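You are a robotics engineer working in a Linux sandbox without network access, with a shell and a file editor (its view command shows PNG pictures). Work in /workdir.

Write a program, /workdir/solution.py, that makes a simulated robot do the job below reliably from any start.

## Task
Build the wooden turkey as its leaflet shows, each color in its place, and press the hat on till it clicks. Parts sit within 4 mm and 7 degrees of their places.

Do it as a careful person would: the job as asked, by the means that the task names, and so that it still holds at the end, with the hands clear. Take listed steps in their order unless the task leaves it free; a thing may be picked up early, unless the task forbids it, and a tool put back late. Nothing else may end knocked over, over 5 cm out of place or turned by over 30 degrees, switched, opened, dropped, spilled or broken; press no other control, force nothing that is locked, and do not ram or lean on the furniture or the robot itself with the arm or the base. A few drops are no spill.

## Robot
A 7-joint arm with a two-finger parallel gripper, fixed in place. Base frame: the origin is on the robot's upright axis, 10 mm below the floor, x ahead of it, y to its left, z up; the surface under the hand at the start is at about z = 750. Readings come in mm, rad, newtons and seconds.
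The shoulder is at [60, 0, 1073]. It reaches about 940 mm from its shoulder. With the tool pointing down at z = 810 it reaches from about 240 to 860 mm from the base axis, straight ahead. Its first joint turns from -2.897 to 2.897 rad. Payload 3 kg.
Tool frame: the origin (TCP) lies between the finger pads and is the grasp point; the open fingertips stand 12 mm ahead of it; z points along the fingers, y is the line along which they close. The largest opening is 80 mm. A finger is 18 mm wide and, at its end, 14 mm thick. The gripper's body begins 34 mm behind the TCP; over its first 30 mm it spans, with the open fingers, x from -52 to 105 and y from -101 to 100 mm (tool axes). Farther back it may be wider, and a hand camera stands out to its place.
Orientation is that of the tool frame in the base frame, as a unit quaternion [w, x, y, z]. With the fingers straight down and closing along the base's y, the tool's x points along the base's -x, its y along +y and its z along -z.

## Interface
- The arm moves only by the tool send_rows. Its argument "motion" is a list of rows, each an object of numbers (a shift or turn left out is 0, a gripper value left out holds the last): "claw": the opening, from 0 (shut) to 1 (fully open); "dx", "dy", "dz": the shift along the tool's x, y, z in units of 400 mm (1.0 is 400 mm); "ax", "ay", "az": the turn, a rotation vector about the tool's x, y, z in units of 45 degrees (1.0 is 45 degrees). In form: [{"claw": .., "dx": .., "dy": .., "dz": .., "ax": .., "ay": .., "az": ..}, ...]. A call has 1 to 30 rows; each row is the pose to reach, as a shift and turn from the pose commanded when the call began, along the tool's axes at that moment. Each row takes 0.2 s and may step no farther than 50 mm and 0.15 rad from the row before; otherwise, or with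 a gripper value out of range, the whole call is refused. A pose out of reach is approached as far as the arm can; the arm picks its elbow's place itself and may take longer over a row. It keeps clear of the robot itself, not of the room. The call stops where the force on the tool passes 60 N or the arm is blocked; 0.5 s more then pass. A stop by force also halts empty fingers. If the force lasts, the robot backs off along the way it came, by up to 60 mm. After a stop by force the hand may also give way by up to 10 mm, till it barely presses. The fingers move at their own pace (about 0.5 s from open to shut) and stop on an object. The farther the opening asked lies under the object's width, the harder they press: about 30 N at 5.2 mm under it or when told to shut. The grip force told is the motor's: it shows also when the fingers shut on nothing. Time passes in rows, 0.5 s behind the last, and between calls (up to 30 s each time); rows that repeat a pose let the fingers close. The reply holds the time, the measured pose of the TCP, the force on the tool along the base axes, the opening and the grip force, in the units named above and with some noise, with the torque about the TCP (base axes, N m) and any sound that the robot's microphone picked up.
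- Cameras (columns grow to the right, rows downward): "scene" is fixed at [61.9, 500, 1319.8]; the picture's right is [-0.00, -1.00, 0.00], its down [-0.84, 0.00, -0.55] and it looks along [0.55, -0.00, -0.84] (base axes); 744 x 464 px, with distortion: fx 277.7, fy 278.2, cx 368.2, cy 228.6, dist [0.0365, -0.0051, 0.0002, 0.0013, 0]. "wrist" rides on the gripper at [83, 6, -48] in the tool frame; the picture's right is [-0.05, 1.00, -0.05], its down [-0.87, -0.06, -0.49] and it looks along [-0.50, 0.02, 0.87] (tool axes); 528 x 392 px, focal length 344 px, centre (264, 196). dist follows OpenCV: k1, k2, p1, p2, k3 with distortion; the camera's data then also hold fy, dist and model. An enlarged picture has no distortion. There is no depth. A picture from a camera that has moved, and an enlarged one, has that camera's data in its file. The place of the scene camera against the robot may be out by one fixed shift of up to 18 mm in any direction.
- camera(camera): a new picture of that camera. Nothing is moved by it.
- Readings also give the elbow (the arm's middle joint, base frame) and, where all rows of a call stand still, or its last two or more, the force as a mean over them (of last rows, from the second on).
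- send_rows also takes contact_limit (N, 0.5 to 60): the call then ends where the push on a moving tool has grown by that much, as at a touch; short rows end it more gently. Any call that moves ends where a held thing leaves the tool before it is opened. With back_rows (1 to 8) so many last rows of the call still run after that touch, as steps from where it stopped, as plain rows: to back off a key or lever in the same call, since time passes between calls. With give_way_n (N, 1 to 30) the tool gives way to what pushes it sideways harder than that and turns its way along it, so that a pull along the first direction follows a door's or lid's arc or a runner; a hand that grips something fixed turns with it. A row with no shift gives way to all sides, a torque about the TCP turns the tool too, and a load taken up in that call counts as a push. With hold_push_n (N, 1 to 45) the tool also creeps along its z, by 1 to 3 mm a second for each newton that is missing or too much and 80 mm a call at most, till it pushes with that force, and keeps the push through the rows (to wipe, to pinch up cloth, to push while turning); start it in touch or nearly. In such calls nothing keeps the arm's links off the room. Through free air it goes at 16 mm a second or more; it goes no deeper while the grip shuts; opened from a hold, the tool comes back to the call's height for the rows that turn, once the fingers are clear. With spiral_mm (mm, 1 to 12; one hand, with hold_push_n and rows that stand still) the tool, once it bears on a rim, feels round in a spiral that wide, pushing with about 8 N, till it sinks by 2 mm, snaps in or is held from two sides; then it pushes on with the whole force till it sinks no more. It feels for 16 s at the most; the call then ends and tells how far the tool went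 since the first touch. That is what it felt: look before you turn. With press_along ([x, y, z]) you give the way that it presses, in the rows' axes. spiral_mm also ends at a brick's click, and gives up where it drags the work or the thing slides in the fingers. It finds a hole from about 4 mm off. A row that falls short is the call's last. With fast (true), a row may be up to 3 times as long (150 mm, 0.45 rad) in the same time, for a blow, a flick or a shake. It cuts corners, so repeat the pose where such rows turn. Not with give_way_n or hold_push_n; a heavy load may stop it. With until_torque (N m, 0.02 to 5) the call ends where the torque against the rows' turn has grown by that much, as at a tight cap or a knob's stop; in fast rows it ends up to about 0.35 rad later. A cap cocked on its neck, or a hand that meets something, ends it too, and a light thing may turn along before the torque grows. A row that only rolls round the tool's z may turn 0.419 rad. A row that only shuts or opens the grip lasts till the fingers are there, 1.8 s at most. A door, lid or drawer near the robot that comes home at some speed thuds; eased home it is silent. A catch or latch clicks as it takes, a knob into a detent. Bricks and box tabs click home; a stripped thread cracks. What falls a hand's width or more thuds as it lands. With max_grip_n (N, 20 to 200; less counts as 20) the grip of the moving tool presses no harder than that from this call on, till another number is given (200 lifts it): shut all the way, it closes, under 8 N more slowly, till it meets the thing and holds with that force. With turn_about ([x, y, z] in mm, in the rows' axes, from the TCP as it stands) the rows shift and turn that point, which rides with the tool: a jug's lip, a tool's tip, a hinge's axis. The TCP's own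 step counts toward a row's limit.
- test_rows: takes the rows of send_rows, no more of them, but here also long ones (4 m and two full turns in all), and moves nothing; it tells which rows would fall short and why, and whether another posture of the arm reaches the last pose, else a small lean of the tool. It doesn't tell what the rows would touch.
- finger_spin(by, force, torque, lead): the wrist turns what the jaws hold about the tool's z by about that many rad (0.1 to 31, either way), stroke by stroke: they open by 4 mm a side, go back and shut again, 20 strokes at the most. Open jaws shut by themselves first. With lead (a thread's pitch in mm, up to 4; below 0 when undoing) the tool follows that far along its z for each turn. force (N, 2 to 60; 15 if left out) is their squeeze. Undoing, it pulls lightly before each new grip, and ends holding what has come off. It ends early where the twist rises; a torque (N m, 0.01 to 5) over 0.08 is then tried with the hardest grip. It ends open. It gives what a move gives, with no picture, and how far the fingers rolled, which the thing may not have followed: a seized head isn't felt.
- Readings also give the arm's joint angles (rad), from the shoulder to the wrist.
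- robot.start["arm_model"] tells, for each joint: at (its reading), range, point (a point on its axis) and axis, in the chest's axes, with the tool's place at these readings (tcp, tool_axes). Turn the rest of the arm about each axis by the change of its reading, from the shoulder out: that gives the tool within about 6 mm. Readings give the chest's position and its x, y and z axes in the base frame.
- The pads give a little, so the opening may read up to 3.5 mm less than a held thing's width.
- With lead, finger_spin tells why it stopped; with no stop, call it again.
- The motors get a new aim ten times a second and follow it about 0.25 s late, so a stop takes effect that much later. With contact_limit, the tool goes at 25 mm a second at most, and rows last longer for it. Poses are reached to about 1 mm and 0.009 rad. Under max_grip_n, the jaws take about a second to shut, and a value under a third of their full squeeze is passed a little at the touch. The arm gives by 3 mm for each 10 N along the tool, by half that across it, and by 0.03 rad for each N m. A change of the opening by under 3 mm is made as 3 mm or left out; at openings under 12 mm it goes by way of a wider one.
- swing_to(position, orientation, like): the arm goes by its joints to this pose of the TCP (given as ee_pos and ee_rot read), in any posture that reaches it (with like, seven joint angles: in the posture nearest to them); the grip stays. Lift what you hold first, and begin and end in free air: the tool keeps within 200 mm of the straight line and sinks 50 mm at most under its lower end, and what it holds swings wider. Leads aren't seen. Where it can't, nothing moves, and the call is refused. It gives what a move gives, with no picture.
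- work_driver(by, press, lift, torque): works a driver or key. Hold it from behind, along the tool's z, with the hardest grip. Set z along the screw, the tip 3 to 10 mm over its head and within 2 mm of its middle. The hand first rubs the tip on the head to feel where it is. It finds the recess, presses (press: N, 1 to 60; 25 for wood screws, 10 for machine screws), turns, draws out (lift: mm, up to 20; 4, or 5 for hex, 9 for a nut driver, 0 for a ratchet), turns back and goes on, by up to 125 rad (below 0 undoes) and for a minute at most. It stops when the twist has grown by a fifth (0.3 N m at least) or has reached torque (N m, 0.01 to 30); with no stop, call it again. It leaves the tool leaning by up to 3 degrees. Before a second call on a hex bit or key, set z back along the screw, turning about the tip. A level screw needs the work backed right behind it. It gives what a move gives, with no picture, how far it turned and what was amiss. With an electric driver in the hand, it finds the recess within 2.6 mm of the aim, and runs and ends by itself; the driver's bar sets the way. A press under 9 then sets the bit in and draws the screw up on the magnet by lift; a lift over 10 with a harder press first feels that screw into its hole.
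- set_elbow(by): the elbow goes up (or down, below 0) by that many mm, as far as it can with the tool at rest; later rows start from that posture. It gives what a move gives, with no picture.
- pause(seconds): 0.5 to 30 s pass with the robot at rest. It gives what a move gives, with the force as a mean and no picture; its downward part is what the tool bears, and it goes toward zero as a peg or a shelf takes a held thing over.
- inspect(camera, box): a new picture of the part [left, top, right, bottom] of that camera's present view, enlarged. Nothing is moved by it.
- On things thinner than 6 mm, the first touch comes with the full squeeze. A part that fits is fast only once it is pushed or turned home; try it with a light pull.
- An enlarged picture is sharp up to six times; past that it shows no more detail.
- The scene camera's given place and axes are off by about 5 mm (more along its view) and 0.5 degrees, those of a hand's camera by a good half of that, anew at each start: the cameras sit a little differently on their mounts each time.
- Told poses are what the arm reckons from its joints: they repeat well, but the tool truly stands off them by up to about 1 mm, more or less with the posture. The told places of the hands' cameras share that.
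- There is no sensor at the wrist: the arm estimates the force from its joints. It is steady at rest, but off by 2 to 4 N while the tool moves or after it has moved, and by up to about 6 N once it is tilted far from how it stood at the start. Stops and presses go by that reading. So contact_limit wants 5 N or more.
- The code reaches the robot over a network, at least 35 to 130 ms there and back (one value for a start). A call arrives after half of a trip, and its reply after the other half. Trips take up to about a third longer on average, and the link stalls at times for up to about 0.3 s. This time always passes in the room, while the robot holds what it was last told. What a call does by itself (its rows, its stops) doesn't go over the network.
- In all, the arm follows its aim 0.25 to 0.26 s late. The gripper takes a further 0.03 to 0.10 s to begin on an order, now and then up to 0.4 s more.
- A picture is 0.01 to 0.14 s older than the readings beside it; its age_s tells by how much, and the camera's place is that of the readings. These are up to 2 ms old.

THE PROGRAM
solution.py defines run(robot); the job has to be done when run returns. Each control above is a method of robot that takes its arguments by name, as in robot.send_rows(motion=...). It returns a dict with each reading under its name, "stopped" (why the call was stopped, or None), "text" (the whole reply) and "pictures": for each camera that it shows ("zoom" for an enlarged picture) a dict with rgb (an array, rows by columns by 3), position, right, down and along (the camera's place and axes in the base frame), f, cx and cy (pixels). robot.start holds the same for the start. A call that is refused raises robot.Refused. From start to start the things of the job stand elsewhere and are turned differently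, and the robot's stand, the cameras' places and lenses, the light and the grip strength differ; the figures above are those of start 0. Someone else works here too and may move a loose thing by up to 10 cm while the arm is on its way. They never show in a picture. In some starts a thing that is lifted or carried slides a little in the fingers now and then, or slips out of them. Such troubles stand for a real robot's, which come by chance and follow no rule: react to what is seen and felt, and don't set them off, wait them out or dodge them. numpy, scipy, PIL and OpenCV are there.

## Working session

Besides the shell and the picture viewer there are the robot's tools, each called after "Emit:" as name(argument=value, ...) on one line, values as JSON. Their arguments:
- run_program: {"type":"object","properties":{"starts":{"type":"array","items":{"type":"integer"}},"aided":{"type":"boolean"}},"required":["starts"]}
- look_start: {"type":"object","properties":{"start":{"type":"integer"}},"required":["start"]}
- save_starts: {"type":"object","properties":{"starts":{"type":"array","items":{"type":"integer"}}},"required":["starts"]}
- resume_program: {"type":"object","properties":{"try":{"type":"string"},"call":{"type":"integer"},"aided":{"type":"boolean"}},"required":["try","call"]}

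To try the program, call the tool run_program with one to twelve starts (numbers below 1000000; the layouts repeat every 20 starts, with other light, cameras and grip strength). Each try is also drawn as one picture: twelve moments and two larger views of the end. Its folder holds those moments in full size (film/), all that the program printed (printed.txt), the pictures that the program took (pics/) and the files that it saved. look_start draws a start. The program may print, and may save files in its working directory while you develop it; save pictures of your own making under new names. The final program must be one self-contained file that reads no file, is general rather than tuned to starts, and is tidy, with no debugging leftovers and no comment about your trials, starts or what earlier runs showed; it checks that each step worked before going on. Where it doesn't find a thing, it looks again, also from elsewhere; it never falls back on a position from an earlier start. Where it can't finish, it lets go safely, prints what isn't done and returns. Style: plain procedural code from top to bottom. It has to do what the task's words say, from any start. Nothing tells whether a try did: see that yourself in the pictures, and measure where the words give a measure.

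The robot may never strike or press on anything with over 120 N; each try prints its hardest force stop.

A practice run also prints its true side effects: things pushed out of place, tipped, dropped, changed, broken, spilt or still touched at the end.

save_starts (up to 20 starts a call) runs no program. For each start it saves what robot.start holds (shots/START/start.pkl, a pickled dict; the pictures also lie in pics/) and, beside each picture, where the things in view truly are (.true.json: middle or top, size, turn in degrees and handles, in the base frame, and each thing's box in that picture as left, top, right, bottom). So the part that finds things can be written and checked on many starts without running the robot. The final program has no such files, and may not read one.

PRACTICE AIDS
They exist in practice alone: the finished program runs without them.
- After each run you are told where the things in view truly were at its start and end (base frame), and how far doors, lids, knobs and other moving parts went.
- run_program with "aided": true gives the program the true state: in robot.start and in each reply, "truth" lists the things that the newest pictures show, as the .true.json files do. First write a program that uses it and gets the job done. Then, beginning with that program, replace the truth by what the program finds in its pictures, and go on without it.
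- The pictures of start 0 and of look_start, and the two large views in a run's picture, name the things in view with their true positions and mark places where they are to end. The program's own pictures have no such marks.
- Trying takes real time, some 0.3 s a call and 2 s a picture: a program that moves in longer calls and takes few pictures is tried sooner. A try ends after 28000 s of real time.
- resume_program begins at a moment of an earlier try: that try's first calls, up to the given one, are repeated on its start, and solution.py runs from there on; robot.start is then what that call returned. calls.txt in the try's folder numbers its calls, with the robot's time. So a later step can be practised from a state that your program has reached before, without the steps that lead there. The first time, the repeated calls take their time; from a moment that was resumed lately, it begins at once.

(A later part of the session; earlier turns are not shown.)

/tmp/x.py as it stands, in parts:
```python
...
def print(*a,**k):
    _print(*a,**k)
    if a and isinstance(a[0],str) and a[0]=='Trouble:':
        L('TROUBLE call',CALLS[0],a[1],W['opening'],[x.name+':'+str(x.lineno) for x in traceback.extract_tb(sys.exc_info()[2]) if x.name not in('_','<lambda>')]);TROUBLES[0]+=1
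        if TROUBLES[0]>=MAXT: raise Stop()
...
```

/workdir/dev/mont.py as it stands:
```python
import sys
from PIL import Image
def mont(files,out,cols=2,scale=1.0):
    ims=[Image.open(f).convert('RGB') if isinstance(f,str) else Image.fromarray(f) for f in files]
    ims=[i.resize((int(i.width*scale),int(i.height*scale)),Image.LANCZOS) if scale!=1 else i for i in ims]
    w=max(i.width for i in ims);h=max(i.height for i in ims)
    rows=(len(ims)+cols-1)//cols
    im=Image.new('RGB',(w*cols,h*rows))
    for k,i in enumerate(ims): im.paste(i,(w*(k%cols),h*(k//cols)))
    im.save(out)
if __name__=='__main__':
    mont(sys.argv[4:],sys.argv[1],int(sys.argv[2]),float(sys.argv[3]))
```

Emit:
run_program(starts=[162,166,167,168,169,170,171,173,174,176,177,180])

```text
start 162: the program ran to its end; ended at 1472 s after 896 calls; force stops 0; side effects: none; picture: runs/041_start162/film.png
truly, at the start (base frame, mm): turkey body middle [651.0, 110.0, 787.0], turned -164.0 degrees; large red feather middle [466.0, 442.0, 807.0], turned -77.0 degrees; large orange feather middle [485.0, 363.0, 807.0], turned -77.0 degrees; large yellow feather middle [551.0, 504.0, 807.0], turned -77.0 degrees; large red feather middle [589.0, 347.0, 807.0], turned -77.0 degrees; large orange feather middle [570.0, 425.0, 807.0], turned -77.0 degrees; small cream feather middle [752.0, -154.0, 789.0], turned -74.0 degrees; small green feather middle [753.0, -242.0, 789.0], turned 103.0 degrees; small green feather middle [693.0, -88.0, 789.0], turned -69.0 degrees; small cream feather middle [344.0, 467.0, 789.0], turned -75.0 degrees; turkey wing middle [632.0, -145.0, 779.0], turned -78.0 degrees; turkey wing middle [538.0, -290.0, 779.0], turned 99.0 degrees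; turkey head middle [639.0, -398.0, 751.0], turned -64.0 degrees; white pumpkin middle [594.0, -254.0, 764.0], turned 115.0 degrees; orange pumpkin middle [379.0, 323.0, 764.0], turned -77.0 degrees; turkey hat middle [701.0, -257.0, 760.0], turned 56.0 degrees
truly, at the end (base frame, mm): turkey body middle [589.0, 92.0, 787.0], turned -165.0 degrees; large red feather middle [559.0, 35.0, 864.0], turned -165.0 degrees; large orange feather middle [527.0, 26.0, 838.0], turned 15.0 degrees; large yellow feather middle [602.0, 44.0, 873.0], turned -165.0 degrees; large red feather middle [676.0, 67.0, 838.0], turned -165.0 degrees; large orange feather middle [643.0, 58.0, 864.0], turned -165.0 degrees; small cream feather middle [546.0, 57.0, 838.0], turned 15.0 degrees; small green feather middle [576.0, 65.0, 853.0], turned -165.0 degrees; small green feather middle [613.0, 75.0, 853.0], turned 15.0 degrees; small cream feather middle [643.0, 83.0, 838.0], turned 15.0 degrees; turkey wing middle [525.0, 83.0, 810.0], turned 15.0 degrees; turkey wing middle [648.0, 116.0, 810.0], turned -165.0 degrees; turkey head middle [585.0, 104.0, 860.0], turned -165.0 degrees; white pumpkin middle [654.0, 155.0, 777.0], turned -92.0 degrees; orange pumpkin middle [501.0, 112.0, 777.0], turned -12.0 degrees; turkey hat middle [586.0, 100.0, 909.0], turned 51.0 degrees
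Trouble: the white pumpkin is not under the hand
The turkey is built.

start 166: the program ran to its end; ended at 1321 s after 766 calls; force stops 0; side effects: none; picture: runs/041_start166/film.png
truly, at the start (base frame, mm): turkey body middle [425.0, 396.0, 778.0], turned -121.0 degrees; large red feather middle [149.0, 646.0, 798.0], turned -44.0 degrees; large orange feather middle [208.0, 589.0, 798.0], turned -44.0 degrees; large yellow feather middle [188.0, 745.0, 798.0], turned -44.0 degrees; large red feather middle [305.0, 632.0, 798.0], turned -44.0 degrees; large orange feather middle [246.0, 688.0, 798.0], turned -44.0 degrees; small cream feather middle [698.0, 166.0, 780.0], turned 149.0 degrees; small green feather middle [571.0, 37.0, 780.0], turned -42.0 degrees; small green feather middle [35.0, 582.0, 780.0], turned -51.0 degrees; small cream feather middle [532.0, 211.0, 780.0], turned 126.0 degrees; turkey wing middle [627.0, 235.0, 770.0], turned -34.0 degrees; turkey wing middle [610.0, 279.0, 770.0], turned -57.0 degrees; turkey head middle [509.0, 19.0, 746.0], turned -48.0 degrees; white pumpkin middle [674.0, 54.0, 748.0], turned -7.0 degrees; orange pumpkin middle [123.0, 487.0, 755.0], turned 22.0 degrees; turkey hat middle [469.0, 88.0, 750.0], turned -20.0 degrees
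truly, at the end (base frame, mm): turkey body middle [339.0, 448.0, 778.0], turned -120.0 degrees; large red feather middle [358.0, 386.0, 856.0], turned 60.0 degrees; large orange feather middle [403.0, 462.0, 856.0], turned -120.0 degrees; large yellow feather middle [383.0, 424.0, 866.0], turned -120.0 degrees; large red feather middle [420.0, 492.0, 830.0], turned -120.0 degrees; large orange feather middle [342.0, 356.0, 830.0], turned 60.0 degrees; small cream feather middle [333.0, 393.0, 830.0], turned 60.0 degrees; small green feather middle [368.0, 454.0, 845.0], turned 60.0 degrees; small green feather middle [349.0, 421.0, 845.0], turned -120.0 degrees; small cream feather middle [384.0, 481.0, 830.0], turned -120.0 degrees; turkey wing middle [365.0, 509.0, 802.0], turned -120.0 degrees; turkey wing middle [299.0, 397.0, 802.0], turned 60.0 degrees; turkey head middle [328.0, 455.0, 852.0], turned -120.0 degrees; white pumpkin middle [342.0, 541.0, 768.0], turned 0.0 degrees; orange pumpkin middle [261.0, 401.0, 768.0], turned 103.0 degrees; turkey hat middle [332.0, 453.0, 902.0], turned 177.0 degrees
The turkey is built.

start 167: the program ran to its end; ended at 1288 s after 790 calls; force stops 0; side effects: none; picture: runs/041_start167/film.png
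truly, at the start (base frame, mm): turkey body middle [519.0, 178.0, 780.0], turned -144.0 degrees; large orange feather middle [391.0, 587.0, 801.0], turned -58.0 degrees; large red feather middle [328.0, 499.0, 801.0], turned -58.0 degrees; large yellow feather middle [435.0, 517.0, 801.0], turned -58.0 degrees; large red feather middle [480.0, 447.0, 801.0], turned -58.0 degrees; large orange feather middle [373.0, 428.0, 801.0], turned -58.0 degrees; small green feather middle [738.0, 35.0, 782.0], turned 119.0 degrees; small cream feather middle [714.0, 106.0, 782.0], turned -57.0 degrees; small cream feather middle [618.0, -158.0, 782.0], turned 112.0 degrees; small green feather middle [222.0, 467.0, 782.0], turned 122.0 degrees; turkey wing middle [804.0, -33.0, 772.0], turned 123.0 degrees; turkey wing middle [652.0, 17.0, 772.0], turned 123.0 degrees; turkey head middle [748.0, -57.0, 754.0], turned -129.0 degrees; white pumpkin middle [590.0, -37.0, 757.0], turned -12.0 degrees; orange pumpkin middle [304.0, 351.0, 757.0], turned 121.0 degrees; turkey hat middle [693.0, -151.0, 752.0], turned -163.0 degrees
truly, at the end (base frame, mm): turkey body middle [551.0, 200.0, 780.0], turned -144.0 degrees; large orange feather middle [515.0, 114.0, 833.0], turned -144.0 degrees; large red feather middle [543.0, 134.0, 859.0], turned -144.0 degrees; large yellow feather middle [581.0, 159.0, 869.0], turned -144.0 degrees; large red feather middle [616.0, 187.0, 859.0], turned -144.0 degrees; large orange feather middle [644.0, 208.0, 833.0], turned -144.0 degrees; small green feather middle [522.0, 151.0, 833.0], turned -144.0 degrees; small cream feather middle [580.0, 193.0, 849.0], turned -144.0 degrees; small cream feather middle [548.0, 170.0, 849.0], turned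 36.0 degrees; small green feather middle [606.0, 212.0, 833.0], turned -144.0 degrees; turkey wing middle [492.0, 168.0, 804.0], turned 36.0 degrees; turkey wing middle [599.0, 246.0, 804.0], turned 36.0 degrees; turkey head middle [543.0, 210.0, 855.0], turned -144.0 degrees; white pumpkin middle [591.0, 284.0, 770.0], turned 73.0 degrees; orange pumpkin middle [458.0, 189.0, 770.0], turned -151.0 degrees; turkey hat middle [546.0, 207.0, 906.0], turned 51.0 degrees
The turkey is built.

start 168: the program ran to its end; ended at 1437 s after 1062 calls; force stops 0; side effects: none; picture: runs/041_start168/film.png
truly, at the start (base frame, mm): turkey body middle [405.0, 420.0, 791.0], turned 122.0 degrees; large orange feather middle [176.0, 544.0, 812.0], turned -41.0 degrees; large red feather middle [277.0, 595.0, 812.0], turned -41.0 degrees; large yellow feather middle [146.0, 709.0, 812.0], turned -41.0 degrees; large orange feather middle [211.0, 652.0, 812.0], turned -41.0 degrees; large red feather middle [109.0, 602.0, 812.0], turned -41.0 degrees; small green feather middle [543.0, 198.0, 793.0], turned 155.0 degrees; small green feather middle [13.0, 538.0, 793.0], turned -40.0 degrees; small cream feather middle [652.0, 275.0, 793.0], turned 146.0 degrees; small cream feather middle [580.0, 323.0, 793.0], turned 146.0 degrees; turkey wing middle [742.0, 211.0, 783.0], turned -20.0 degrees; turkey wing middle [597.0, 75.0, 783.0], turned 141.0 degrees; turkey head middle [598.0, 129.0, 760.0], turned 32.0 degrees; orange pumpkin middle [108.0, 442.0, 766.0], turned -41.0 degrees; white pumpkin middle [482.0, 148.0, 766.0], turned -29.0 degrees; turkey hat middle [563.0, 20.0, 761.0], turned -75.0 degrees
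truly, at the end (base frame, mm): turkey body middle [405.0, 420.0, 791.0], turned 122.0 degrees; large orange feather middle [406.0, 323.0, 846.0], turned 122.0 degrees; large red feather middle [318.0, 465.0, 846.0], turned -58.0 degrees; large yellow feather middle [146.0, 709.0, 812.0], turned -41.0 degrees; large orange feather middle [211.0, 652.0, 812.0], turned -41.0 degrees; large red feather middle [332.0, 539.0, 743.0], turned -44.0 degrees; small green feather middle [543.0, 198.0, 793.0], turned 155.0 degrees; small green feather middle [13.0, 538.0, 793.0], turned -40.0 degrees; small cream feather middle [652.0, 275.0, 793.0], turned 146.0 degrees; small cream feather middle [580.0, 323.0, 793.0], turned 146.0 degrees; turkey wing middle [742.0, 211.0, 783.0], turned -20.0 degrees; turkey wing middle [597.0, 75.0, 783.0], turned 141.0 degrees; turkey head middle [598.0, 129.0, 760.0], turned 32.0 degrees; orange pumpkin middle [108.0, 442.0, 766.0], turned -41.0 degrees; white pumpkin middle [482.0, 148.0, 766.0], turned -29.0 degrees; turkey hat middle [563.0, 20.0, 761.0], turned -75.0 degrees
Trouble: the red large slipped out of the fingers
Trouble: no way was found to bring the red large to its place
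Trouble: no way was found to bring the red large to its place
Trouble: no way was found to bring the red large to its place
Trouble: no way was found to bring the red large to its place
Trouble: no way was found to bring the red large to its place
Trouble: no way was found to bring the red large to its place
Trouble: no way was found to bring the red large to its place
Trouble: no way was found to bring the red large to its place
Trouble: no way was found to bring the red large to its place
Trouble: no way was found to bring the red large to its place
Trouble: no way was found to bring the red large to its place
Not done: red large, orange large, yellow large, green small, cream small, green small, cream small, dark wing, dark wing, brown head, black hat, orange pumpkin, white pumpkin

start 169: the program ran to its end; ended at 1343 s after 827 calls; force stops 0; side effects: none; picture: runs/041_start169/film.png
truly, at the start (base frame, mm): turkey body middle [439.0, -167.0, 788.0], turned 15.0 degrees; large orange feather middle [502.0, 80.0, 808.0], turned -83.0 degrees; large orange feather middle [599.0, 135.0, 808.0], turned -83.0 degrees; large yellow feather middle [589.0, 219.0, 808.0], turned -83.0 degrees; large red feather middle [492.0, 166.0, 808.0], turned -83.0 degrees; large red feather middle [609.0, 50.0, 808.0], turned -83.0 degrees; small green feather middle [579.0, -458.0, 789.0], turned 71.0 degrees; small cream feather middle [566.0, -348.0, 789.0], turned 66.0 degrees; small cream feather middle [325.0, -534.0, 789.0], turned 85.0 degrees; small green feather middle [541.0, -522.0, 789.0], turned 71.0 degrees; turkey wing middle [380.0, 183.0, 780.0], turned 97.0 degrees; turkey wing middle [484.0, -403.0, 780.0], turned 103.0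 degrees; turkey head middle [330.0, -429.0, 758.0], turned 146.0 degrees; white pumpkin middle [369.0, 64.0, 764.0], turned -69.0 degrees; orange pumpkin middle [497.0, -498.0, 764.0], turned -29.0 degrees; turkey hat middle [462.0, -603.0, 751.0], turned 135.0 degrees
truly, at the end (base frame, mm): turkey body middle [442.0, -166.0, 788.0], turned 16.0 degrees; large orange feather middle [349.0, -141.0, 841.0], turned -164.0 degrees; large orange feather middle [384.0, -131.0, 869.0], turned 16.0 degrees; large yellow feather middle [428.0, -119.0, 879.0], turned -164.0 degrees; large red feather middle [473.0, -106.0, 869.0], turned -164.0 degrees; large red feather middle [507.0, -97.0, 841.0], turned -164.0 degrees; small green feather middle [487.0, -130.0, 842.0], turned 16.0 degrees; small cream feather middle [416.0, -150.0, 858.0], turned -164.0 degrees; small cream feather middle [455.0, -138.0, 858.0], turned 16.0 degrees; small green feather middle [384.0, -159.0, 842.0], turned -164.0 degrees; turkey wing middle [379.0, -194.0, 812.0], turned 16.0 degrees; turkey wing middle [509.0, -157.0, 812.0], turned -164.0 degrees; turkey head middle [446.0, -181.0, 864.0], turned 16.0 degrees; white pumpkin middle [373.0, -234.0, 777.0], turned -176.0 degrees; orange pumpkin middle [535.0, -188.0, 777.0], turned 93.0 degrees; turkey hat middle [445.0, -178.0, 917.0], turned -92.0 degrees
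The turkey is built.

start 170: the program ran to its end; ended at 1475 s after 865 calls; force stops 0; side effects: none; picture: runs/041_start170/film.png
truly, at the start (base frame, mm): turkey body middle [476.0, 524.0, 797.0], turned -75.0 degrees; large orange feather middle [243.0, 605.0, 818.0], turned -38.0 degrees; large red feather middle [339.0, 660.0, 818.0], turned -38.0 degrees; large yellow feather middle [205.0, 765.0, 818.0], turned -38.0 degrees; large orange feather middle [272.0, 713.0, 818.0], turned -38.0 degrees; large red feather middle [175.0, 659.0, 818.0], turned -38.0 degrees; small green feather middle [803.0, 322.0, 799.0], turned 161.0 degrees; small green feather middle [111.0, 593.0, 799.0], turned 137.0 degrees; small cream feather middle [644.0, 307.0, 799.0], turned 154.0 degrees; small cream feather middle [707.0, 157.0, 799.0], turned 154.0 degrees; turkey wing middle [705.0, 394.0, 789.0], turned 134.0 degrees; turkey wing middle [624.0, 415.0, 789.0], turned 164.0 degrees; turkey head middle [718.0, 330.0, 767.0], turned -82.0 degrees; orange pumpkin middle [573.0, 258.0, 773.0], turned -140.0 degrees; white pumpkin middle [197.0, 502.0, 773.0], turned 164.0 degrees; turkey hat middle [745.0, 106.0, 766.0], turned -79.0 degrees
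truly, at the end (base frame, mm): turkey body middle [476.0, 524.0, 797.0], turned -75.0 degrees; large orange feather middle [503.0, 616.0, 851.0], turned -75.0 degrees; large red feather middle [545.0, 458.0, 851.0], turned 105.0 degrees; large yellow feather middle [524.0, 537.0, 888.0], turned 105.0 degrees; large orange feather middle [536.0, 493.0, 878.0], turned 105.0 degrees; large red feather middle [512.0, 582.0, 878.0], turned -75.0 degrees; small green feather middle [493.0, 549.0, 867.0], turned 105.0 degrees; small green feather middle [484.0, 582.0, 851.0], turned -75.0 degrees; small cream feather middle [513.0, 479.0, 851.0], turned -75.0 degrees; small cream feather middle [504.0, 511.0, 867.0], turned -75.0 degrees; turkey wing middle [449.0, 587.0, 822.0], turned 105.0 degrees; turkey wing middle [485.0, 456.0, 822.0], turned -75.0 degrees; turkey head middle [463.0, 520.0, 874.0], turned -75.0 degrees; orange pumpkin middle [410.0, 593.0, 787.0], turned 8.0 degrees; white pumpkin middle [454.0, 431.0, 787.0], turned -17.0 degrees; turkey hat middle [467.0, 522.0, 926.0], turned 121.0 degrees
The turkey is built.

start 171: the program ran to its end; ended at 1321 s after 858 calls; force stops 0; side effects: none; picture: runs/041_start171/film.png
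truly, at the start (base frame, mm): turkey body middle [389.0, 383.0, 782.0], turned -86.0 degrees; large red feather middle [323.0, 655.0, 803.0], turned -41.0 degrees; large orange feather middle [259.0, 711.0, 803.0], turned -41.0 degrees; large yellow feather middle [222.0, 603.0, 803.0], turned -41.0 degrees; large red feather middle [159.0, 662.0, 803.0], turned -41.0 degrees; large orange feather middle [192.0, 765.0, 803.0], turned -41.0 degrees; small green feather middle [747.0, 248.0, 784.0], turned 136.0 degrees; small cream feather middle [649.0, 81.0, 784.0], turned -19.0 degrees; small green feather middle [584.0, 355.0, 784.0], turned 142.0 degrees; small cream feather middle [60.0, 575.0, 784.0], turned 125.0 degrees; turkey wing middle [683.0, 316.0, 774.0], turned 146.0 degrees; turkey wing middle [590.0, 255.0, 774.0], turned -34.0 degrees; turkey head middle [712.0, 234.0, 754.0], turned 166.0 degrees; orange pumpkin middle [160.0, 479.0, 758.0], turned -10.0 degrees; white pumpkin middle [533.0, 112.0, 758.0], turned -20.0 degrees; turkey hat middle [546.0, 215.0, 753.0], turned -5.0 degrees
truly, at the end (base frame, mm): turkey body middle [390.0, 383.0, 782.0], turned -86.0 degrees; large red feather middle [433.0, 469.0, 836.0], turned -86.0 degrees; large orange feather middle [445.0, 305.0, 836.0], turned 94.0 degrees; large yellow feather middle [440.0, 387.0, 873.0], turned -85.0 degrees; large red feather middle [443.0, 341.0, 863.0], turned 94.0 degrees; large orange feather middle [436.0, 433.0, 863.0], turned -86.0 degrees; small green feather middle [409.0, 438.0, 837.0], turned 94.0 degrees; small cream feather middle [412.0, 405.0, 852.0], turned -86.0 degrees; small green feather middle [415.0, 365.0, 852.0], turned 94.0 degrees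; small cream feather middle [417.0, 331.0, 837.0], turned -86.0 degrees; turkey wing middle [376.0, 450.0, 806.0], turned 94.0 degrees; turkey wing middle [386.0, 315.0, 806.0], turned -86.0 degrees; turkey head middle [376.0, 382.0, 859.0], turned -84.0 degrees; orange pumpkin middle [337.0, 464.0, 771.0], turned 52.0 degrees; white pumpkin middle [351.0, 296.0, 771.0], turned 152.0 degrees; turkey hat middle [381.0, 382.0, 911.0], turned 174.0 degrees
Trouble: the orange pumpkin is not under the hand
The turkey is built.

start 173: the program ran to its end; ended at 1850 s after 1159 calls; force stops 0; side effects: none; picture: runs/041_start173/film.png
truly, at the start (base frame, mm): turkey body middle [467.0, 269.0, 786.0], turned -114.0 degrees; large orange feather middle [357.0, 577.0, 806.0], turned -58.0 degrees; large orange feather middle [295.0, 490.0, 806.0], turned -58.0 degrees; large yellow feather middle [314.0, 646.0, 806.0], turned -58.0 degrees; large red feather middle [400.0, 507.0, 806.0], turned -58.0 degrees; large red feather middle [252.0, 560.0, 806.0], turned -58.0 degrees; small cream feather middle [148.0, 530.0, 788.0], turned -57.0 degrees; small green feather middle [573.0, -79.0, 788.0], turned 137.0 degrees; small green feather middle [715.0, 64.0, 788.0], turned -43.0 degrees; small cream feather middle [634.0, 128.0, 788.0], turned -48.0 degrees; turkey wing middle [543.0, 60.0, 778.0], turned -54.0 degrees; turkey wing middle [584.0, 155.0, 778.0], turned -35.0 degrees; turkey head middle [501.0, -9.0, 757.0], turned 13.0 degrees; white pumpkin middle [494.0, 65.0, 763.0], turned -92.0 degrees; orange pumpkin middle [206.0, 418.0, 763.0], turned -58.0 degrees; turkey hat middle [626.0, -84.0, 758.0], turned -85.0 degrees
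truly, at the end (base frame, mm): turkey body middle [467.0, 269.0, 786.0], turned -114.0 degrees; large orange feather middle [529.0, 290.0, 863.0], turned -114.0 degrees; large orange feather middle [542.0, 321.0, 837.0], turned -114.0 degrees; large yellow feather middle [513.0, 249.0, 873.0], turned -114.0 degrees; large red feather middle [479.0, 177.0, 837.0], turned 66.0 degrees; large red feather middle [493.0, 209.0, 863.0], turned 66.0 degrees; small cream feather middle [508.0, 306.0, 838.0], turned 66.0 degrees; small green feather middle [480.0, 242.0, 853.0], turned -114.0 degrees; small green feather middle [496.0, 277.0, 853.0], turned -114.0 degrees; small cream feather middle [467.0, 213.0, 838.0], turned -114.0 degrees; turkey wing middle [485.0, 331.0, 809.0], turned -114.0 degrees; turkey wing middle [433.0, 213.0, 809.0], turned -114.0 degrees; turkey head middle [455.0, 274.0, 859.0], turned -114.0 degrees; white pumpkin middle [460.0, 360.0, 776.0], turned 54.0 degrees; orange pumpkin middle [394.0, 213.0, 776.0], turned 18.0 degrees; turkey hat middle [459.0, 272.0, 909.0], turned 101.0 degrees
Trouble: the brown head slipped out of the fingers
Trouble: the fingers missed the brown head
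The turkey is built.

start 174: the program ran to its end; ended at 1284 s after 795 calls; force stops 0; side effects: none; picture: runs/041_start174/film.png
truly, at the start (base frame, mm): turkey body middle [413.0, 251.0, 798.0], turned 161.0 degrees; large orange feather middle [250.0, 448.0, 819.0], turned -36.0 degrees; large orange feather middle [277.0, 558.0, 819.0], turned -36.0 degrees; large yellow feather middle [207.0, 610.0, 819.0], turned -36.0 degrees; large red feather middle [346.0, 507.0, 819.0], turned -36.0 degrees; large red feather middle [179.0, 500.0, 819.0], turned -36.0 degrees; small green feather middle [610.0, 63.0, 799.0], turned 142.0 degrees; small cream feather middle [640.0, 195.0, 799.0], turned 142.0 degrees; small cream feather middle [73.0, 415.0, 799.0], turned 152.0 degrees; small green feather middle [708.0, 142.0, 799.0], turned 142.0 degrees; turkey wing middle [751.0, 74.0, 789.0], turned 160.0 degrees; turkey wing middle [638.0, -76.0, 789.0], turned 142.0 degrees; turkey head middle [630.0, -15.0, 769.0], turned 115.0 degrees; orange pumpkin middle [206.0, 347.0, 773.0], turned 45.0 degrees; white pumpkin middle [503.0, -11.0, 773.0], turned 11.0 degrees; turkey hat middle [545.0, 103.0, 768.0], turned -145.0 degrees
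truly, at the end (base frame, mm): turkey body middle [413.0, 250.0, 798.0], turned 162.0 degrees; large orange feather middle [476.0, 175.0, 852.0], turned 162.0 degrees; large orange feather middle [442.0, 187.0, 880.0], turned 162.0 degrees; large yellow feather middle [396.0, 200.0, 891.0], turned 162.0 degrees; large red feather middle [319.0, 230.0, 852.0], turned -18.0 degrees; large red feather middle [352.0, 217.0, 880.0], turned -18.0 degrees; small green feather middle [354.0, 244.0, 853.0], turned -18.0 degrees; small cream feather middle [425.0, 221.0, 869.0], turned 162.0 degrees; small cream feather middle [386.0, 233.0, 869.0], turned -18.0 degrees; small green feather middle [457.0, 210.0, 853.0], turned 162.0 degrees; turkey wing middle [351.0, 280.0, 823.0], turned -19.0 degrees; turkey wing middle [481.0, 236.0, 823.0], turned -18.0 degrees; turkey head middle [417.0, 263.0, 876.0], turned 162.0 degrees; orange pumpkin middle [509.0, 267.0, 787.0], turned 69.0 degrees; white pumpkin middle [346.0, 322.0, 787.0], turned 124.0 degrees; turkey hat middle [415.0, 258.0, 929.0], turned -80.0 degrees
The turkey is built.

start 176: the program ran to its end; ended at 1179 s after 763 calls; force stops 0; side effects: none; picture: runs/041_start176/film.png
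truly, at the start (base frame, mm): turkey body middle [497.0, 240.0, 782.0], turned -12.0 degrees; large red feather middle [276.0, 495.0, 802.0], turned -55.0 degrees; large orange feather middle [385.0, 517.0, 802.0], turned -55.0 degrees; large yellow feather middle [337.0, 587.0, 802.0], turned -55.0 degrees; large red feather middle [433.0, 448.0, 802.0], turned -55.0 degrees; large orange feather middle [325.0, 424.0, 802.0], turned -55.0 degrees; small green feather middle [634.0, -130.0, 783.0], turned 129.0 degrees; small cream feather middle [693.0, 128.0, 783.0], turned -51.0 degrees; small green feather middle [801.0, -3.0, 783.0], turned 129.0 degrees; small cream feather middle [170.0, 457.0, 783.0], turned -55.0 degrees; turkey wing middle [755.0, 38.0, 773.0], turned 146.0 degrees; turkey wing middle [629.0, 54.0, 773.0], turned 125.0 degrees; turkey head middle [682.0, 65.0, 751.0], turned -40.0 degrees; orange pumpkin middle [222.0, 369.0, 757.0], turned 117.0 degrees; white pumpkin middle [586.0, 32.0, 757.0], turned 43.0 degrees; turkey hat middle [522.0, -20.0, 752.0], turned -147.0 degrees
truly, at the end (base frame, mm): turkey body middle [498.0, 241.0, 782.0], turned -12.0 degrees; large red feather middle [553.0, 279.0, 862.0], turned 168.0 degrees; large orange feather middle [588.0, 272.0, 835.0], turned 168.0 degrees; large yellow feather middle [509.0, 291.0, 872.0], turned 168.0 degrees; large red feather middle [429.0, 307.0, 835.0], turned -12.0 degrees; large orange feather middle [463.0, 299.0, 862.0], turned -12.0 degrees; small green feather middle [522.0, 259.0, 851.0], turned -12.0 degrees; small cream feather middle [483.0, 267.0, 851.0], turned 168.0 degrees; small green feather middle [451.0, 275.0, 835.0], turned -12.0 degrees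; small cream feather middle [554.0, 251.0, 836.0], turned 168.0 degrees; turkey wing middle [561.0, 218.0, 806.0], turned 168.0 degrees; turkey wing middle [430.0, 247.0, 806.0], turned 168.0 degrees; turkey head middle [495.0, 228.0, 858.0], turned -12.0 degrees; orange pumpkin middle [407.0, 214.0, 771.0], turned -40.0 degrees; white pumpkin middle [569.0, 178.0, 771.0], turned -49.0 degrees; turkey hat middle [496.0, 232.0, 910.0], turned 158.0 degrees
The turkey is built.

start 177: the program ran to its end; ended at 1253 s after 773 calls; force stops 0; side effects: none; picture: runs/041_start177/film.png
truly, at the start (base frame, mm): turkey body middle [408.0, 278.0, 785.0], turned 77.0 degrees; large orange feather middle [199.0, 451.0, 806.0], turned -40.0 degrees; large red feather middle [230.0, 555.0, 806.0], turned -40.0 degrees; large yellow feather middle [164.0, 610.0, 806.0], turned -40.0 degrees; large orange feather middle [297.0, 503.0, 806.0], turned -40.0 degrees; large red feather middle [131.0, 504.0, 806.0], turned -40.0 degrees; small cream feather middle [684.0, 139.0, 787.0], turned 121.0 degrees; small cream feather middle [613.0, -53.0, 787.0], turned -42.0 degrees; small green feather middle [635.0, 234.0, 787.0], turned 137.0 degrees; small green feather middle [39.0, 442.0, 787.0], turned 139.0 degrees; turkey wing middle [774.0, 79.0, 777.0], turned -49.0 degrees; turkey wing middle [594.0, 109.0, 777.0], turned 138.0 degrees; turkey head middle [723.0, 46.0, 757.0], turned -68.0 degrees; white pumpkin middle [510.0, 33.0, 761.0], turned -39.0 degrees; orange pumpkin middle [155.0, 335.0, 761.0], turned 110.0 degrees; turkey hat middle [561.0, 154.0, 756.0], turned -17.0 degrees
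truly, at the end (base frame, mm): turkey body middle [409.0, 279.0, 785.0], turned 77.0 degrees; large orange feather middle [370.0, 335.0, 866.0], turned -103.0 degrees; large red feather middle [378.0, 370.0, 839.0], turned -103.0 degrees; large yellow feather middle [358.0, 290.0, 876.0], turned -103.0 degrees; large orange feather middle [344.0, 209.0, 839.0], turned 77.0 degrees; large red feather middle [349.0, 245.0, 866.0], turned -103.0 degrees; small cream feather middle [381.0, 264.0, 855.0], turned -103.0 degrees; small cream feather middle [374.0, 232.0, 840.0], turned 77.0 degrees; small green feather middle [390.0, 304.0, 855.0], turned 77.0 degrees; small green feather middle [398.0, 336.0, 840.0], turned 77.0 degrees; turkey wing middle [433.0, 343.0, 810.0], turned 77.0 degrees; turkey wing middle [402.0, 211.0, 810.0], turned 77.0 degrees; turkey head middle [421.0, 276.0, 862.0], turned 77.0 degrees; white pumpkin middle [435.0, 187.0, 774.0], turned -83.0 degrees; orange pumpkin middle [472.0, 350.0, 774.0], turned 30.0 degrees; turkey hat middle [417.0, 277.0, 914.0], turned -139.0 degrees
The turkey is built.

start 180: the program ran to its end; ended at 1233 s after 773 calls; force stops 0; side effects: none; picture: runs/041_start180/film.png
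truly, at the start (base frame, mm): turkey body middle [423.0, 423.0, 800.0], turned 125.0 degrees; large orange feather middle [235.0, 598.0, 820.0], turned -48.0 degrees; large red feather middle [340.0, 636.0, 820.0], turned -48.0 degrees; large yellow feather middle [225.0, 763.0, 820.0], turned -48.0 degrees; large orange feather middle [282.0, 699.0, 820.0], turned -48.0 degrees; large red feather middle [177.0, 662.0, 820.0], turned -48.0 degrees; small green feather middle [565.0, 264.0, 801.0], turned -60.0 degrees; small green feather middle [58.0, 598.0, 801.0], turned -49.0 degrees; small cream feather middle [723.0, 218.0, 801.0], turned -40.0 degrees; small cream feather middle [689.0, 266.0, 801.0], turned -54.0 degrees; turkey wing middle [639.0, 335.0, 791.0], turned 127.0 degrees; turkey wing middle [537.0, 69.0, 791.0], turned 133.0 degrees; turkey head middle [672.0, 171.0, 771.0], turned 133.0 degrees; orange pumpkin middle [161.0, 480.0, 775.0], turned 57.0 degrees; white pumpkin middle [454.0, 146.0, 775.0], turned 1.0 degrees; turkey hat middle [622.0, 101.0, 770.0], turned -26.0 degrees
truly, at the end (base frame, mm): turkey body middle [422.0, 424.0, 800.0], turned 125.0 degrees; large orange feather middle [427.0, 328.0, 853.0], turned 125.0 degrees; large red feather middle [334.0, 463.0, 853.0], turned -55.0 degrees; large yellow feather middle [379.0, 394.0, 891.0], turned -55.0 degrees; large orange feather middle [354.0, 434.0, 881.0], turned -55.0 degrees; large red feather middle [407.0, 357.0, 881.0], turned 125.0 degrees; small green feather middle [414.0, 394.0, 870.0], turned -55.0 degrees; small green feather middle [433.0, 366.0, 854.0], turned -55.0 degrees; small cream feather middle [391.0, 427.0, 870.0], turned 125.0 degrees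; small cream feather middle [372.0, 455.0, 854.0], turned 125.0 degrees; turkey wing middle [390.0, 485.0, 824.0], turned -55.0 degrees; turkey wing middle [467.0, 373.0, 824.0], turned 125.0 degrees; turkey head middle [432.0, 432.0, 876.0], turned 125.0 degrees; orange pumpkin middle [507.0, 381.0, 789.0], turned -8.0 degrees; white pumpkin middle [412.0, 519.0, 789.0], turned 68.0 degrees; turkey hat middle [429.0, 429.0, 929.0], turned 0.0 degrees
The turkey is built.
```

View /workdir/runs/041_start168/film.png

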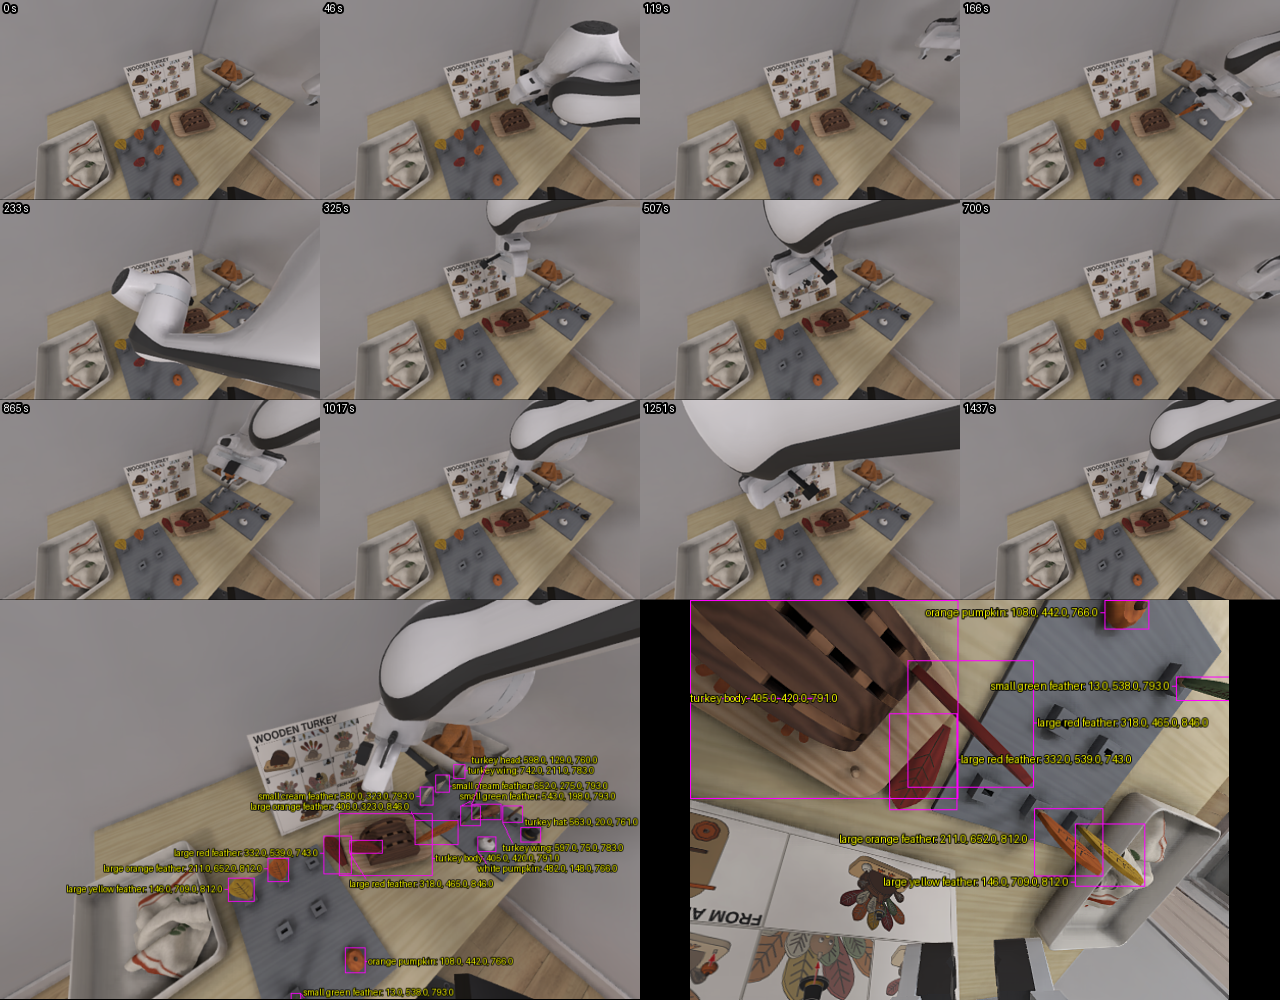

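```bash
cd /workdir; ls runs/041_start168 runs/041_start168/film; ls runs/041_start168/pics | wc -l; ls runs/041_start168/pics | tail -50 | head -50 | tr '\n' ' '; head -5 runs/041_start168/calls.txt
```

```text
runs/041_start168:
calls.txt
film
film.png
pics
printed.txt
solution.py

runs/041_start168/film:
00_0s.png
01_46s.png
02_119s.png
03_166s.png
04_233s.png
05_325s.png
06_507s.png
07_700s.png
08_865s.png
09_1017s.png
10_1251s.png
11_1437s.png
660
920_zoom.json 920_zoom.png 923_zoom.json 923_zoom.png 926_zoom.json 926_zoom.png 929_zoom.json 929_zoom.png 932_zoom.json 932_zoom.png 935_zoom.json 935_zoom.png 939_zoom.json 939_zoom.png 942_zoom.json 942_zoom.png 945_zoom.json 945_zoom.png 948_zoom.json 948_zoom.png 951_zoom.json 951_zoom.png 956_zoom.json 956_zoom.png 961_zoom.json 961_zoom.png 964_zoom.json 964_zoom.png 967_zoom.json 967_zoom.png 970_zoom.json 970_zoom.png 973_zoom.json 973_zoom.png 976_zoom.json 976_zoom.png 979_zoom.json 979_zoom.png 982_zoom.json 982_zoom.png 985_zoom.json 985_zoom.png 989_zoom.json 989_zoom.png 992_zoom.json 992_zoom.png 995_zoom.json 995_zoom.png 998_zoom.json 998_zoom.png 1 1.5 s swing_to
2 2.5 s pause
3 2.5 s inspect
4 4.1 s swing_to
5 5.1 s pause
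```

```bash
cd /workdir; ls runs/041_start168/pics/*.png | sed 's/.*\///' | sort -n | tail -8; cat dev/why.py | head -60; cat dev/mkfall.py | head -40; cat dev/falls.py | head -80
```

```text
1094_zoom.png
1097_zoom.png
1100_zoom.png
1103_zoom.png
1106_zoom.png
1109_zoom.png
1114_zoom.png
1119_zoom.png
from common import *
def loadw(s):
    if s[0]=='w': w=pickle.load(open(f'dev/world/{s[1:]}.pkl','rb'));ans=w['ans']
    elif s.isdigit(): w,ans=pickle.load(open(f'dev/w_{s}.pkl','rb'))
    else: w=pickle.load(open(f'runs/{s}/w0.pkl','rb'));ans=w['ans']
    W.clear();W.update({'tones':{},'failed':[]},**w);W['shapes']={};'bearing' in W or W.update(bearing=heading(W['body bearing']))
    for g,(x,y) in zip(W['pegs'],PEGS): g['within']=sized(shift(x,y,PLATE_TOP))
    r=W['arm']['range']
    if r[0,0]<-2.77: r+=(.06,-.06);r[2]=(-1.1,1.1);r[3,0]=.62
    r[3,0]=.68
    return leaflet_steps(ans)
def mount_upto(steps,k):
    for kind,col,base,within in sum(steps[:k],[]):
        p=[p for p in W['parts'] if p['kind']==kind and p['colour']==col and not p['base']][0];p.update(base=base,within=within)
    known_things()
def culprit(tool,op,part):
    res=[(hand_room(tool,op,cKDTree(np.zeros((1,3)))),'ground/fence'),(hand_room(tool,op,cKDTree(W['clutter']))+.01,'clutter')]
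    for t in known_things(part):
        if t['kind']!='rack': res.append((hand_room(tool,op,cKDTree(apply(t['pose'],shape('large')['cloud']*(.78,0,1)) if t['kind']=='large' and t['base'] else cloud_of(t)))+.02,t['kind']))
    r=min(res);return f"{r[1]}{r[0]:.0f}"
def why(tool,op,ways,part,around):
    c=stop_cost(tool,op,ways,around,{})[0]
    if c<np.inf: return f'OK{c:.1f}'+culprit(tool,op,part)
    if hand_room(tool,op,around)<=1.5: return 'hit '+culprit(tool,op,part)
    j=posture_for(tool)
    if j is None: return 'reach'
    if arm_room(j,around)<5: return f'arm{arm_room(j,around):.0f}'
    for tag,way in (('back',tool[:3,2]*-HOVER),('out',ways[-1])):
        h=shift(way)@tool
        if posture_for(raised(h,h[2,3]+50),j) is None or posture_for(h,j) is None: return tag+' reach'
        for k,p in enumerate([shift(way/2)@tool]+[raised(h,h[2,3]+r) for r in (0,25,50)]):
            if hand_room(p,op,around)<=1.5: return f'{tag}{k} '+culprit(p,op,part)
def table(part,place,take=True,leave=True):
    around=surroundings(part)
    for cost,grasp,G,w in grasps(part):
        s=f"c{cost:.1f} w{w:.0f} z{G[:3,2].round(2)} x{G[:3,0].round(1)} "
        if take: s+='| '+why(squared(part)@G,w+SLACK,ways_clear(part,part['pose'],way_out(squared(part)),around),part,around)
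        if leave:
            goal=place[2]['pose']@place[3];s+=f' | {180-lean(goal@G):.0f} '+why(goal@G,w+SLACK,ways_clear(part,goal,way_out(goal),around),part,around)
        print(s)
def surveyed(run):
    if run.isdigit():
        P,st,ans=stock(int(run));P=[dict(p,fixed=False,maps={}) for p in survey_of(P)]
    else: R=recs(run);P=[use(r) for r in R if 'survey' in r[3]][:14]
    loadw(run);W.setdefault('held',None);return P
ALL='021_start43 022_start40 021_start41 022_start42 022_start44 50 51 52 53 54 55 56 57 58 59'.split()
LAY='035_start100 035_start101 039_start122 035_start103 035_start104 035_start105 039_start126 027_start87 039_start128 039_start129 039_start130 039_start131 035_start112 039_start133 039_start134 035_start115 039_start136 039_start137 035_start118 039_start139'.split()
def pushed(s):
    import os
    steps=loadw(s);f=f'dev/world/pushed_{s}.npy'
    if not os.path.exists(f):
        push=best_push(steps);np.save(f,shift(push[2]*push[0])@W['body']['pose'] if push else W['body']['pose'])
    W['body']['pose']=np.load(f);known_things();return steps
# drops my own models of the parts along planned paths, to get realistic resting poses
from why import *
import mujoco
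rng=np.random.default_rng(int(sys.argv[1]))
def quat(p): return np.roll(Rotation.from_matrix(p[:3,:3]).as_quat(),1)
def S(v): return ' '.join(f'{x:.6f}' for x in np.ravel(v))
def simulate(part,vel):
    meshes={};out=[];free=[]
    for t in known_things():
        g=''
        for i,(_,c,_) in enumerate(shape(t['kind'])['pieces']):
            n=f"{t['kind']}{i}";meshes[n]=c/1000;g+=f'<geom type="mesh" mesh="{n}"/>'
        dyn=t is part or t['kind'] in KIT and not t['base'] and t['kind']!='large'
        if dyn: free.append(t)
        if dyn and t is not part: t['pose']=shift(0,0,max(0,(ground(corners_of(t))-corners_of(t)[:,2]).max()))@squared(t)
        out.append(f'<body pos="{S(t["pose"][:3,3]/1000)}" quat="{S(quat(t["pose"]))}">{"<freejoint/>"*dyn}{g}</body>')
    xml=f'''<mujoco><option timestep="0.001" cone="elliptic"/><default><geom density="600" friction="0.6 0.005 0.0003" condim="6" solref="0.005 1"/></default><asset>{"".join(f'<mesh name="{n}" vertex="{S(v)}"/>' for n,v in meshes.items())}</asset>
    <worldbody><geom type="plane" size="3 3 .1" pos="0 0 {W['table']/1000}"/>{"".join(out)}</worldbody></mujoco>'''
    m=mujoco.MjModel.from_xml_string(xml);d=mujoco.MjData(m);k=[t is part for t in free].index(True)
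    d.qvel[6*k:6*k+6]=np.r_[vel,rng.normal(0,1.5,3)]
    for _ in range(2000): mujoco.mj_step(m,d)
    moved=[]
    for i,t in enumerate(free):
        p=shift(d.qpos[7*i:7*i+3]*1000);p[:3,:3]=Rotation.from_quat(np.roll(d.qpos[7*i+3:7*i+7],-1)).as_matrix()
        if t is part or np.abs(corners_of(t)-corners_of(dict(t,pose=p))).max()>8: moved.append(([x is t for x in W['parts']].index(True),p))
    return moved
for run in sys.argv[2:]:
    steps=loadw(run);push=best_push(steps)
    if push: W['body']['pose']=shift(push[2]*push[0])@W['body']['pose']
    for n,place in enumerate(sum(steps,[])):
        kind,col,base,within=place
        for k in range(3):
            known_things();parts=[p for p in of_kind(kind) if p['colour']==col and not p['base']]
            m=next_move(parts,place);p=m['part'];T=tool_on(p,m['grasp']);G=inverse(squared(p))@T;goal=pose_at(m['base'],m['within'])
            if rng.random()<(.45 if kind in('large','small') else .8):
                a=shift(0,0,60)@p['pose'];b=shift(m['leave'][1]+(0,0,50))@goal;u=np.clip(rng.uniform(-.25,1.1),0,1)
                pose=shift(a[:3,3]*(1-u)+b[:3,3]*u+(0,0,60*(0<u<1)));pose[:3,:3]=(a@turn(*np.degrees(rotation_vector(inverse(a)@b))*u))[:3,:3];p['pose']=pose
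                moved=simulate(p,unit((b-a)[:3,3])*rng.uniform(0,.4)*(0<u<1))
                pickle.dump((dict(W,shapes={},lenses=None,reply=None),p,place,moved),open(f'dev/falls/{run[9:]}_{n}_{k}.pkl','wb'))
                print(run[9:],n,kind,round(u,1),[(W['parts'][i]['kind'],round(lean(q)),round(middle_of(dict(W['parts'][i],pose=q))[2]-W['table'])) for i,q in moved],flush=True)
from why import *
def cases():
    out=[];seen=set()
    for f in sorted(glob.glob('dev/falls/*.pkl')):
        w,p,place,moved=pickle.load(open(f,'rb'));n=f[10:-4]
        for j,(i,q) in enumerate(moved):
            key=(n[:3],i,tuple(q[:2,3].round(-1)))
            if key not in seen and (w['parts'][i] is p or w['parts'][i]['kind']==p['kind'] in BLADES): seen.add(key);out.append(f'{n}:{j}')
    return out
def case(name):
    if name=='119':
        state('035_start119',265);steps=leaflet_steps(W['ans']);place=open_places(sum(steps,[]))[0]
        return [p for p in of_kind('large') if lean(p['pose'])>70][0],place
    n,j=name.split(':');w,p,place,moved=pickle.load(open(f'dev/falls/{n}.pkl','rb'));W.clear();W.update(w)
    i,q=moved[int(j)];part=W['parts'][i];part['pose']=q
    for i,q in moved:
        t=W['parts'][i]
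        if t is p or t is not part and cKDTree(cloud_of(t)).query(cloud_of(part))[0].min()<3 or cKDTree(cloud_of(dict(t,pose=q))).query(cloud_of(part))[0].min()<3: t['pose']=q
    return part,place
```

```bash
cd /workdir; python - <<'E'
import cv2,numpy as np
ims=[cv2.imread(f'runs/041_start168/pics/{n}_zoom.png') for n in (1100,1103,1106,1109,1114,1119)]
print([i.shape for i in ims])
ims=[cv2.resize(i,(528,392)) for i in ims]
cv2.imwrite('view/s.png',np.vstack([np.hstack(ims[:3]),np.hstack(ims[3:])]))
E
cat dev/common.py; cat dev/t_chain.py
```

```text
[(392, 528, 3), (392, 528, 3), (392, 528, 3), (392, 528, 3), (392, 528, 3), (392, 528, 3)]
import sys,pickle,time; sys.path.insert(0,'/workdir/dev')
import lib
from lib import *
from mont import mont
np.set_printoptions(precision=2,suppress=True,linewidth=180)
def reset():
    W.clear();W.update(shapes={},scale=.96,mount=np.eye(4),neutral=np.array([-.06,-.03,4.65]))
def rough_neutral(pics):
    t=np.vstack([tone_of(cv2.resize(p['rgb'][:290],None,fx=.2,fy=.2,interpolation=cv2.INTER_AREA)).reshape(-1,3) for p in pics])
    s=t[:,0]+t[:,1];lo,hi=np.percentile(s,(2,12));W['neutral']=np.median(t[(s>lo)&(s<hi)],0)
def draw(p,things,k=1,crop=None,others=()):
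    im=cv2.resize(p['rgb'],None,fx=k,fy=k,interpolation=cv2.INTER_CUBIC);im=np.clip(im*(120/im.mean()),0,255).astype(np.uint8)
    for t in things:
        if t['pose'] is None: continue
        X,n,tn=outline(t,p,120,blockers(p,others))
        for q in project(p,X): cv2.circle(im,tuple(np.int32(((q+.5)*k-.5)*16)),14,(0,255,0),-1,shift=4)
    if crop:
        c=project(p,middle_of(things[0]))*k;im=cv2.getRectSubPix(im,(crop,crop),(float(c[0]),float(c[1])))
    return im
def true_pose(t): return shift(t['centre'][0],t['centre'][1],t['foot_top_z'][0])@turn(z=t['yaw'])
def ortho(P,F,hx,hy,res=1.0,rows=300):
    X=np.stack(np.meshgrid(np.arange(-hx,hx+1e-6,res),-np.arange(-hy,hy+1e-6,res)),-1);X=np.dstack([X,np.zeros(X.shape[:2])]);X=apply(F,X)
    best=np.full(X.shape[:2],-1.);im=np.zeros(X.shape[:2]+(3,),np.uint8)
    for p in P:
        u=project(p,X);ok=in_frame(p,u)&(u[...,1]<rows);w=unit(eye(p)[:3,3]-X)@F[:3,2]*ok
        v=cv2.remap(p['rgb'],u.astype(np.float32),None,cv2.INTER_CUBIC);m=(w>best)&ok;im[m]=v[m];best[m]=w[m]
    return im
def load(s):
    tr,o,st=pickle.load(open(f'/workdir/runs/010_start{s}/survey.pkl','rb'));reset()
    body,w=pickle.load(open(f'/workdir/dev/cal_{s}.pkl','rb'));W.update(w)
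    return tr,[picture_from(x[2],x[1],80) for x in o],body
import glob
def stock(s):
    f=sorted(glob.glob(f'/workdir/runs/*_start{s}/stock.pkl'))[-1];REC,st,w,ans=pickle.load(open(f,'rb'))
    W.clear();W.update(w)
    return [dict(p,rgb=cv2.imdecode(p['rgb'],1),tool=T,joints=q,load=[]) for p,T,q in REC],st,ans
def survey_of(P):
    z=[abs(p['f']-W['lens']['f'])>1 for p in P];i=z.index(True);return [p for p,k in zip(P[i:],z[i:]) if not k]
def recs(run):
    f=open(f'/workdir/runs/{run}/rec.pkl','rb');R=[]
    while True:
        try: R.append(pickle.load(f))
        except Exception: return R
def use(r):
    p,w,tr,st=r;W.clear();W.update({'tones':{},'failed':[]},**w);return dict({'load':[],'fixed':False},**dict(p,rgb=cv2.imdecode(p['rgb'],1),maps={}))
def state(run,call):
    W.clear();W.update(tones={},failed=[]);W.update(pickle.load(open(f'/workdir/runs/{run}/w_{call}.pkl','rb')));[v.update(rgb=np.zeros(v['rgb'],np.uint8)) for v in W.get('lenses',{}).values()]
def dpose(a,b):
    d=inverse(a)@b;return np.r_[d[:3,3],np.degrees(rotation_vector(d))].round(1)
from falls import *
C=[c for c in cases()]+['119']
for name in (C[int(sys.argv[1])::2] if len(sys.argv[1])==1 else sys.argv[1:]):
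    part,place=case(name);m=middle_of(part);out=f"{name} {part['kind'][:3]} {lean(part['pose']):.0f} h{m[2]-W['table']:.0f}";t0=time.time()
    for n in range(6):
        m=next_move([part],place)
        if not m:
            d=best_drag(part)
            if not d: out+=' FAIL';break
            part['pose']=shift(d[1])@part['pose'];out+=f' drag{np.linalg.norm(d[1]):.0f}'
            if part['kind'] in BLADES:
                q=resting(part['kind'],turn(z=heading(part['pose'][:,2])+90)@turn(x=90),key_of(part))
                if surroundings(part).query(cloud_of(dict(part,pose=q)))[0].min()>3: part['pose']=q
            continue
        T=tool_on(part,m['grasp']);goal=pose_at(m['base'],m['within'])
        out+=f" >{m['base']['kind'][:3] if m['base'] else 'top' if goal[2,3]-W['table']>20 and part['kind'] in BLADES else 'spot%.0f'%lean(goal)}:{m['cost']:.0f}(w{m['width']:.0f},t{180-lean(T):.0f})";part['pose']=goal
        if m['base'] is place[2]: break
        if part['kind'] in('hat','pumpkin') and lean(goal)<30: part['pose']=resting(part['kind'],np.eye(4),key_of(part))
    else: out+=' LOOP'
    print(out,round(time.time()-t0),flush=True)
```

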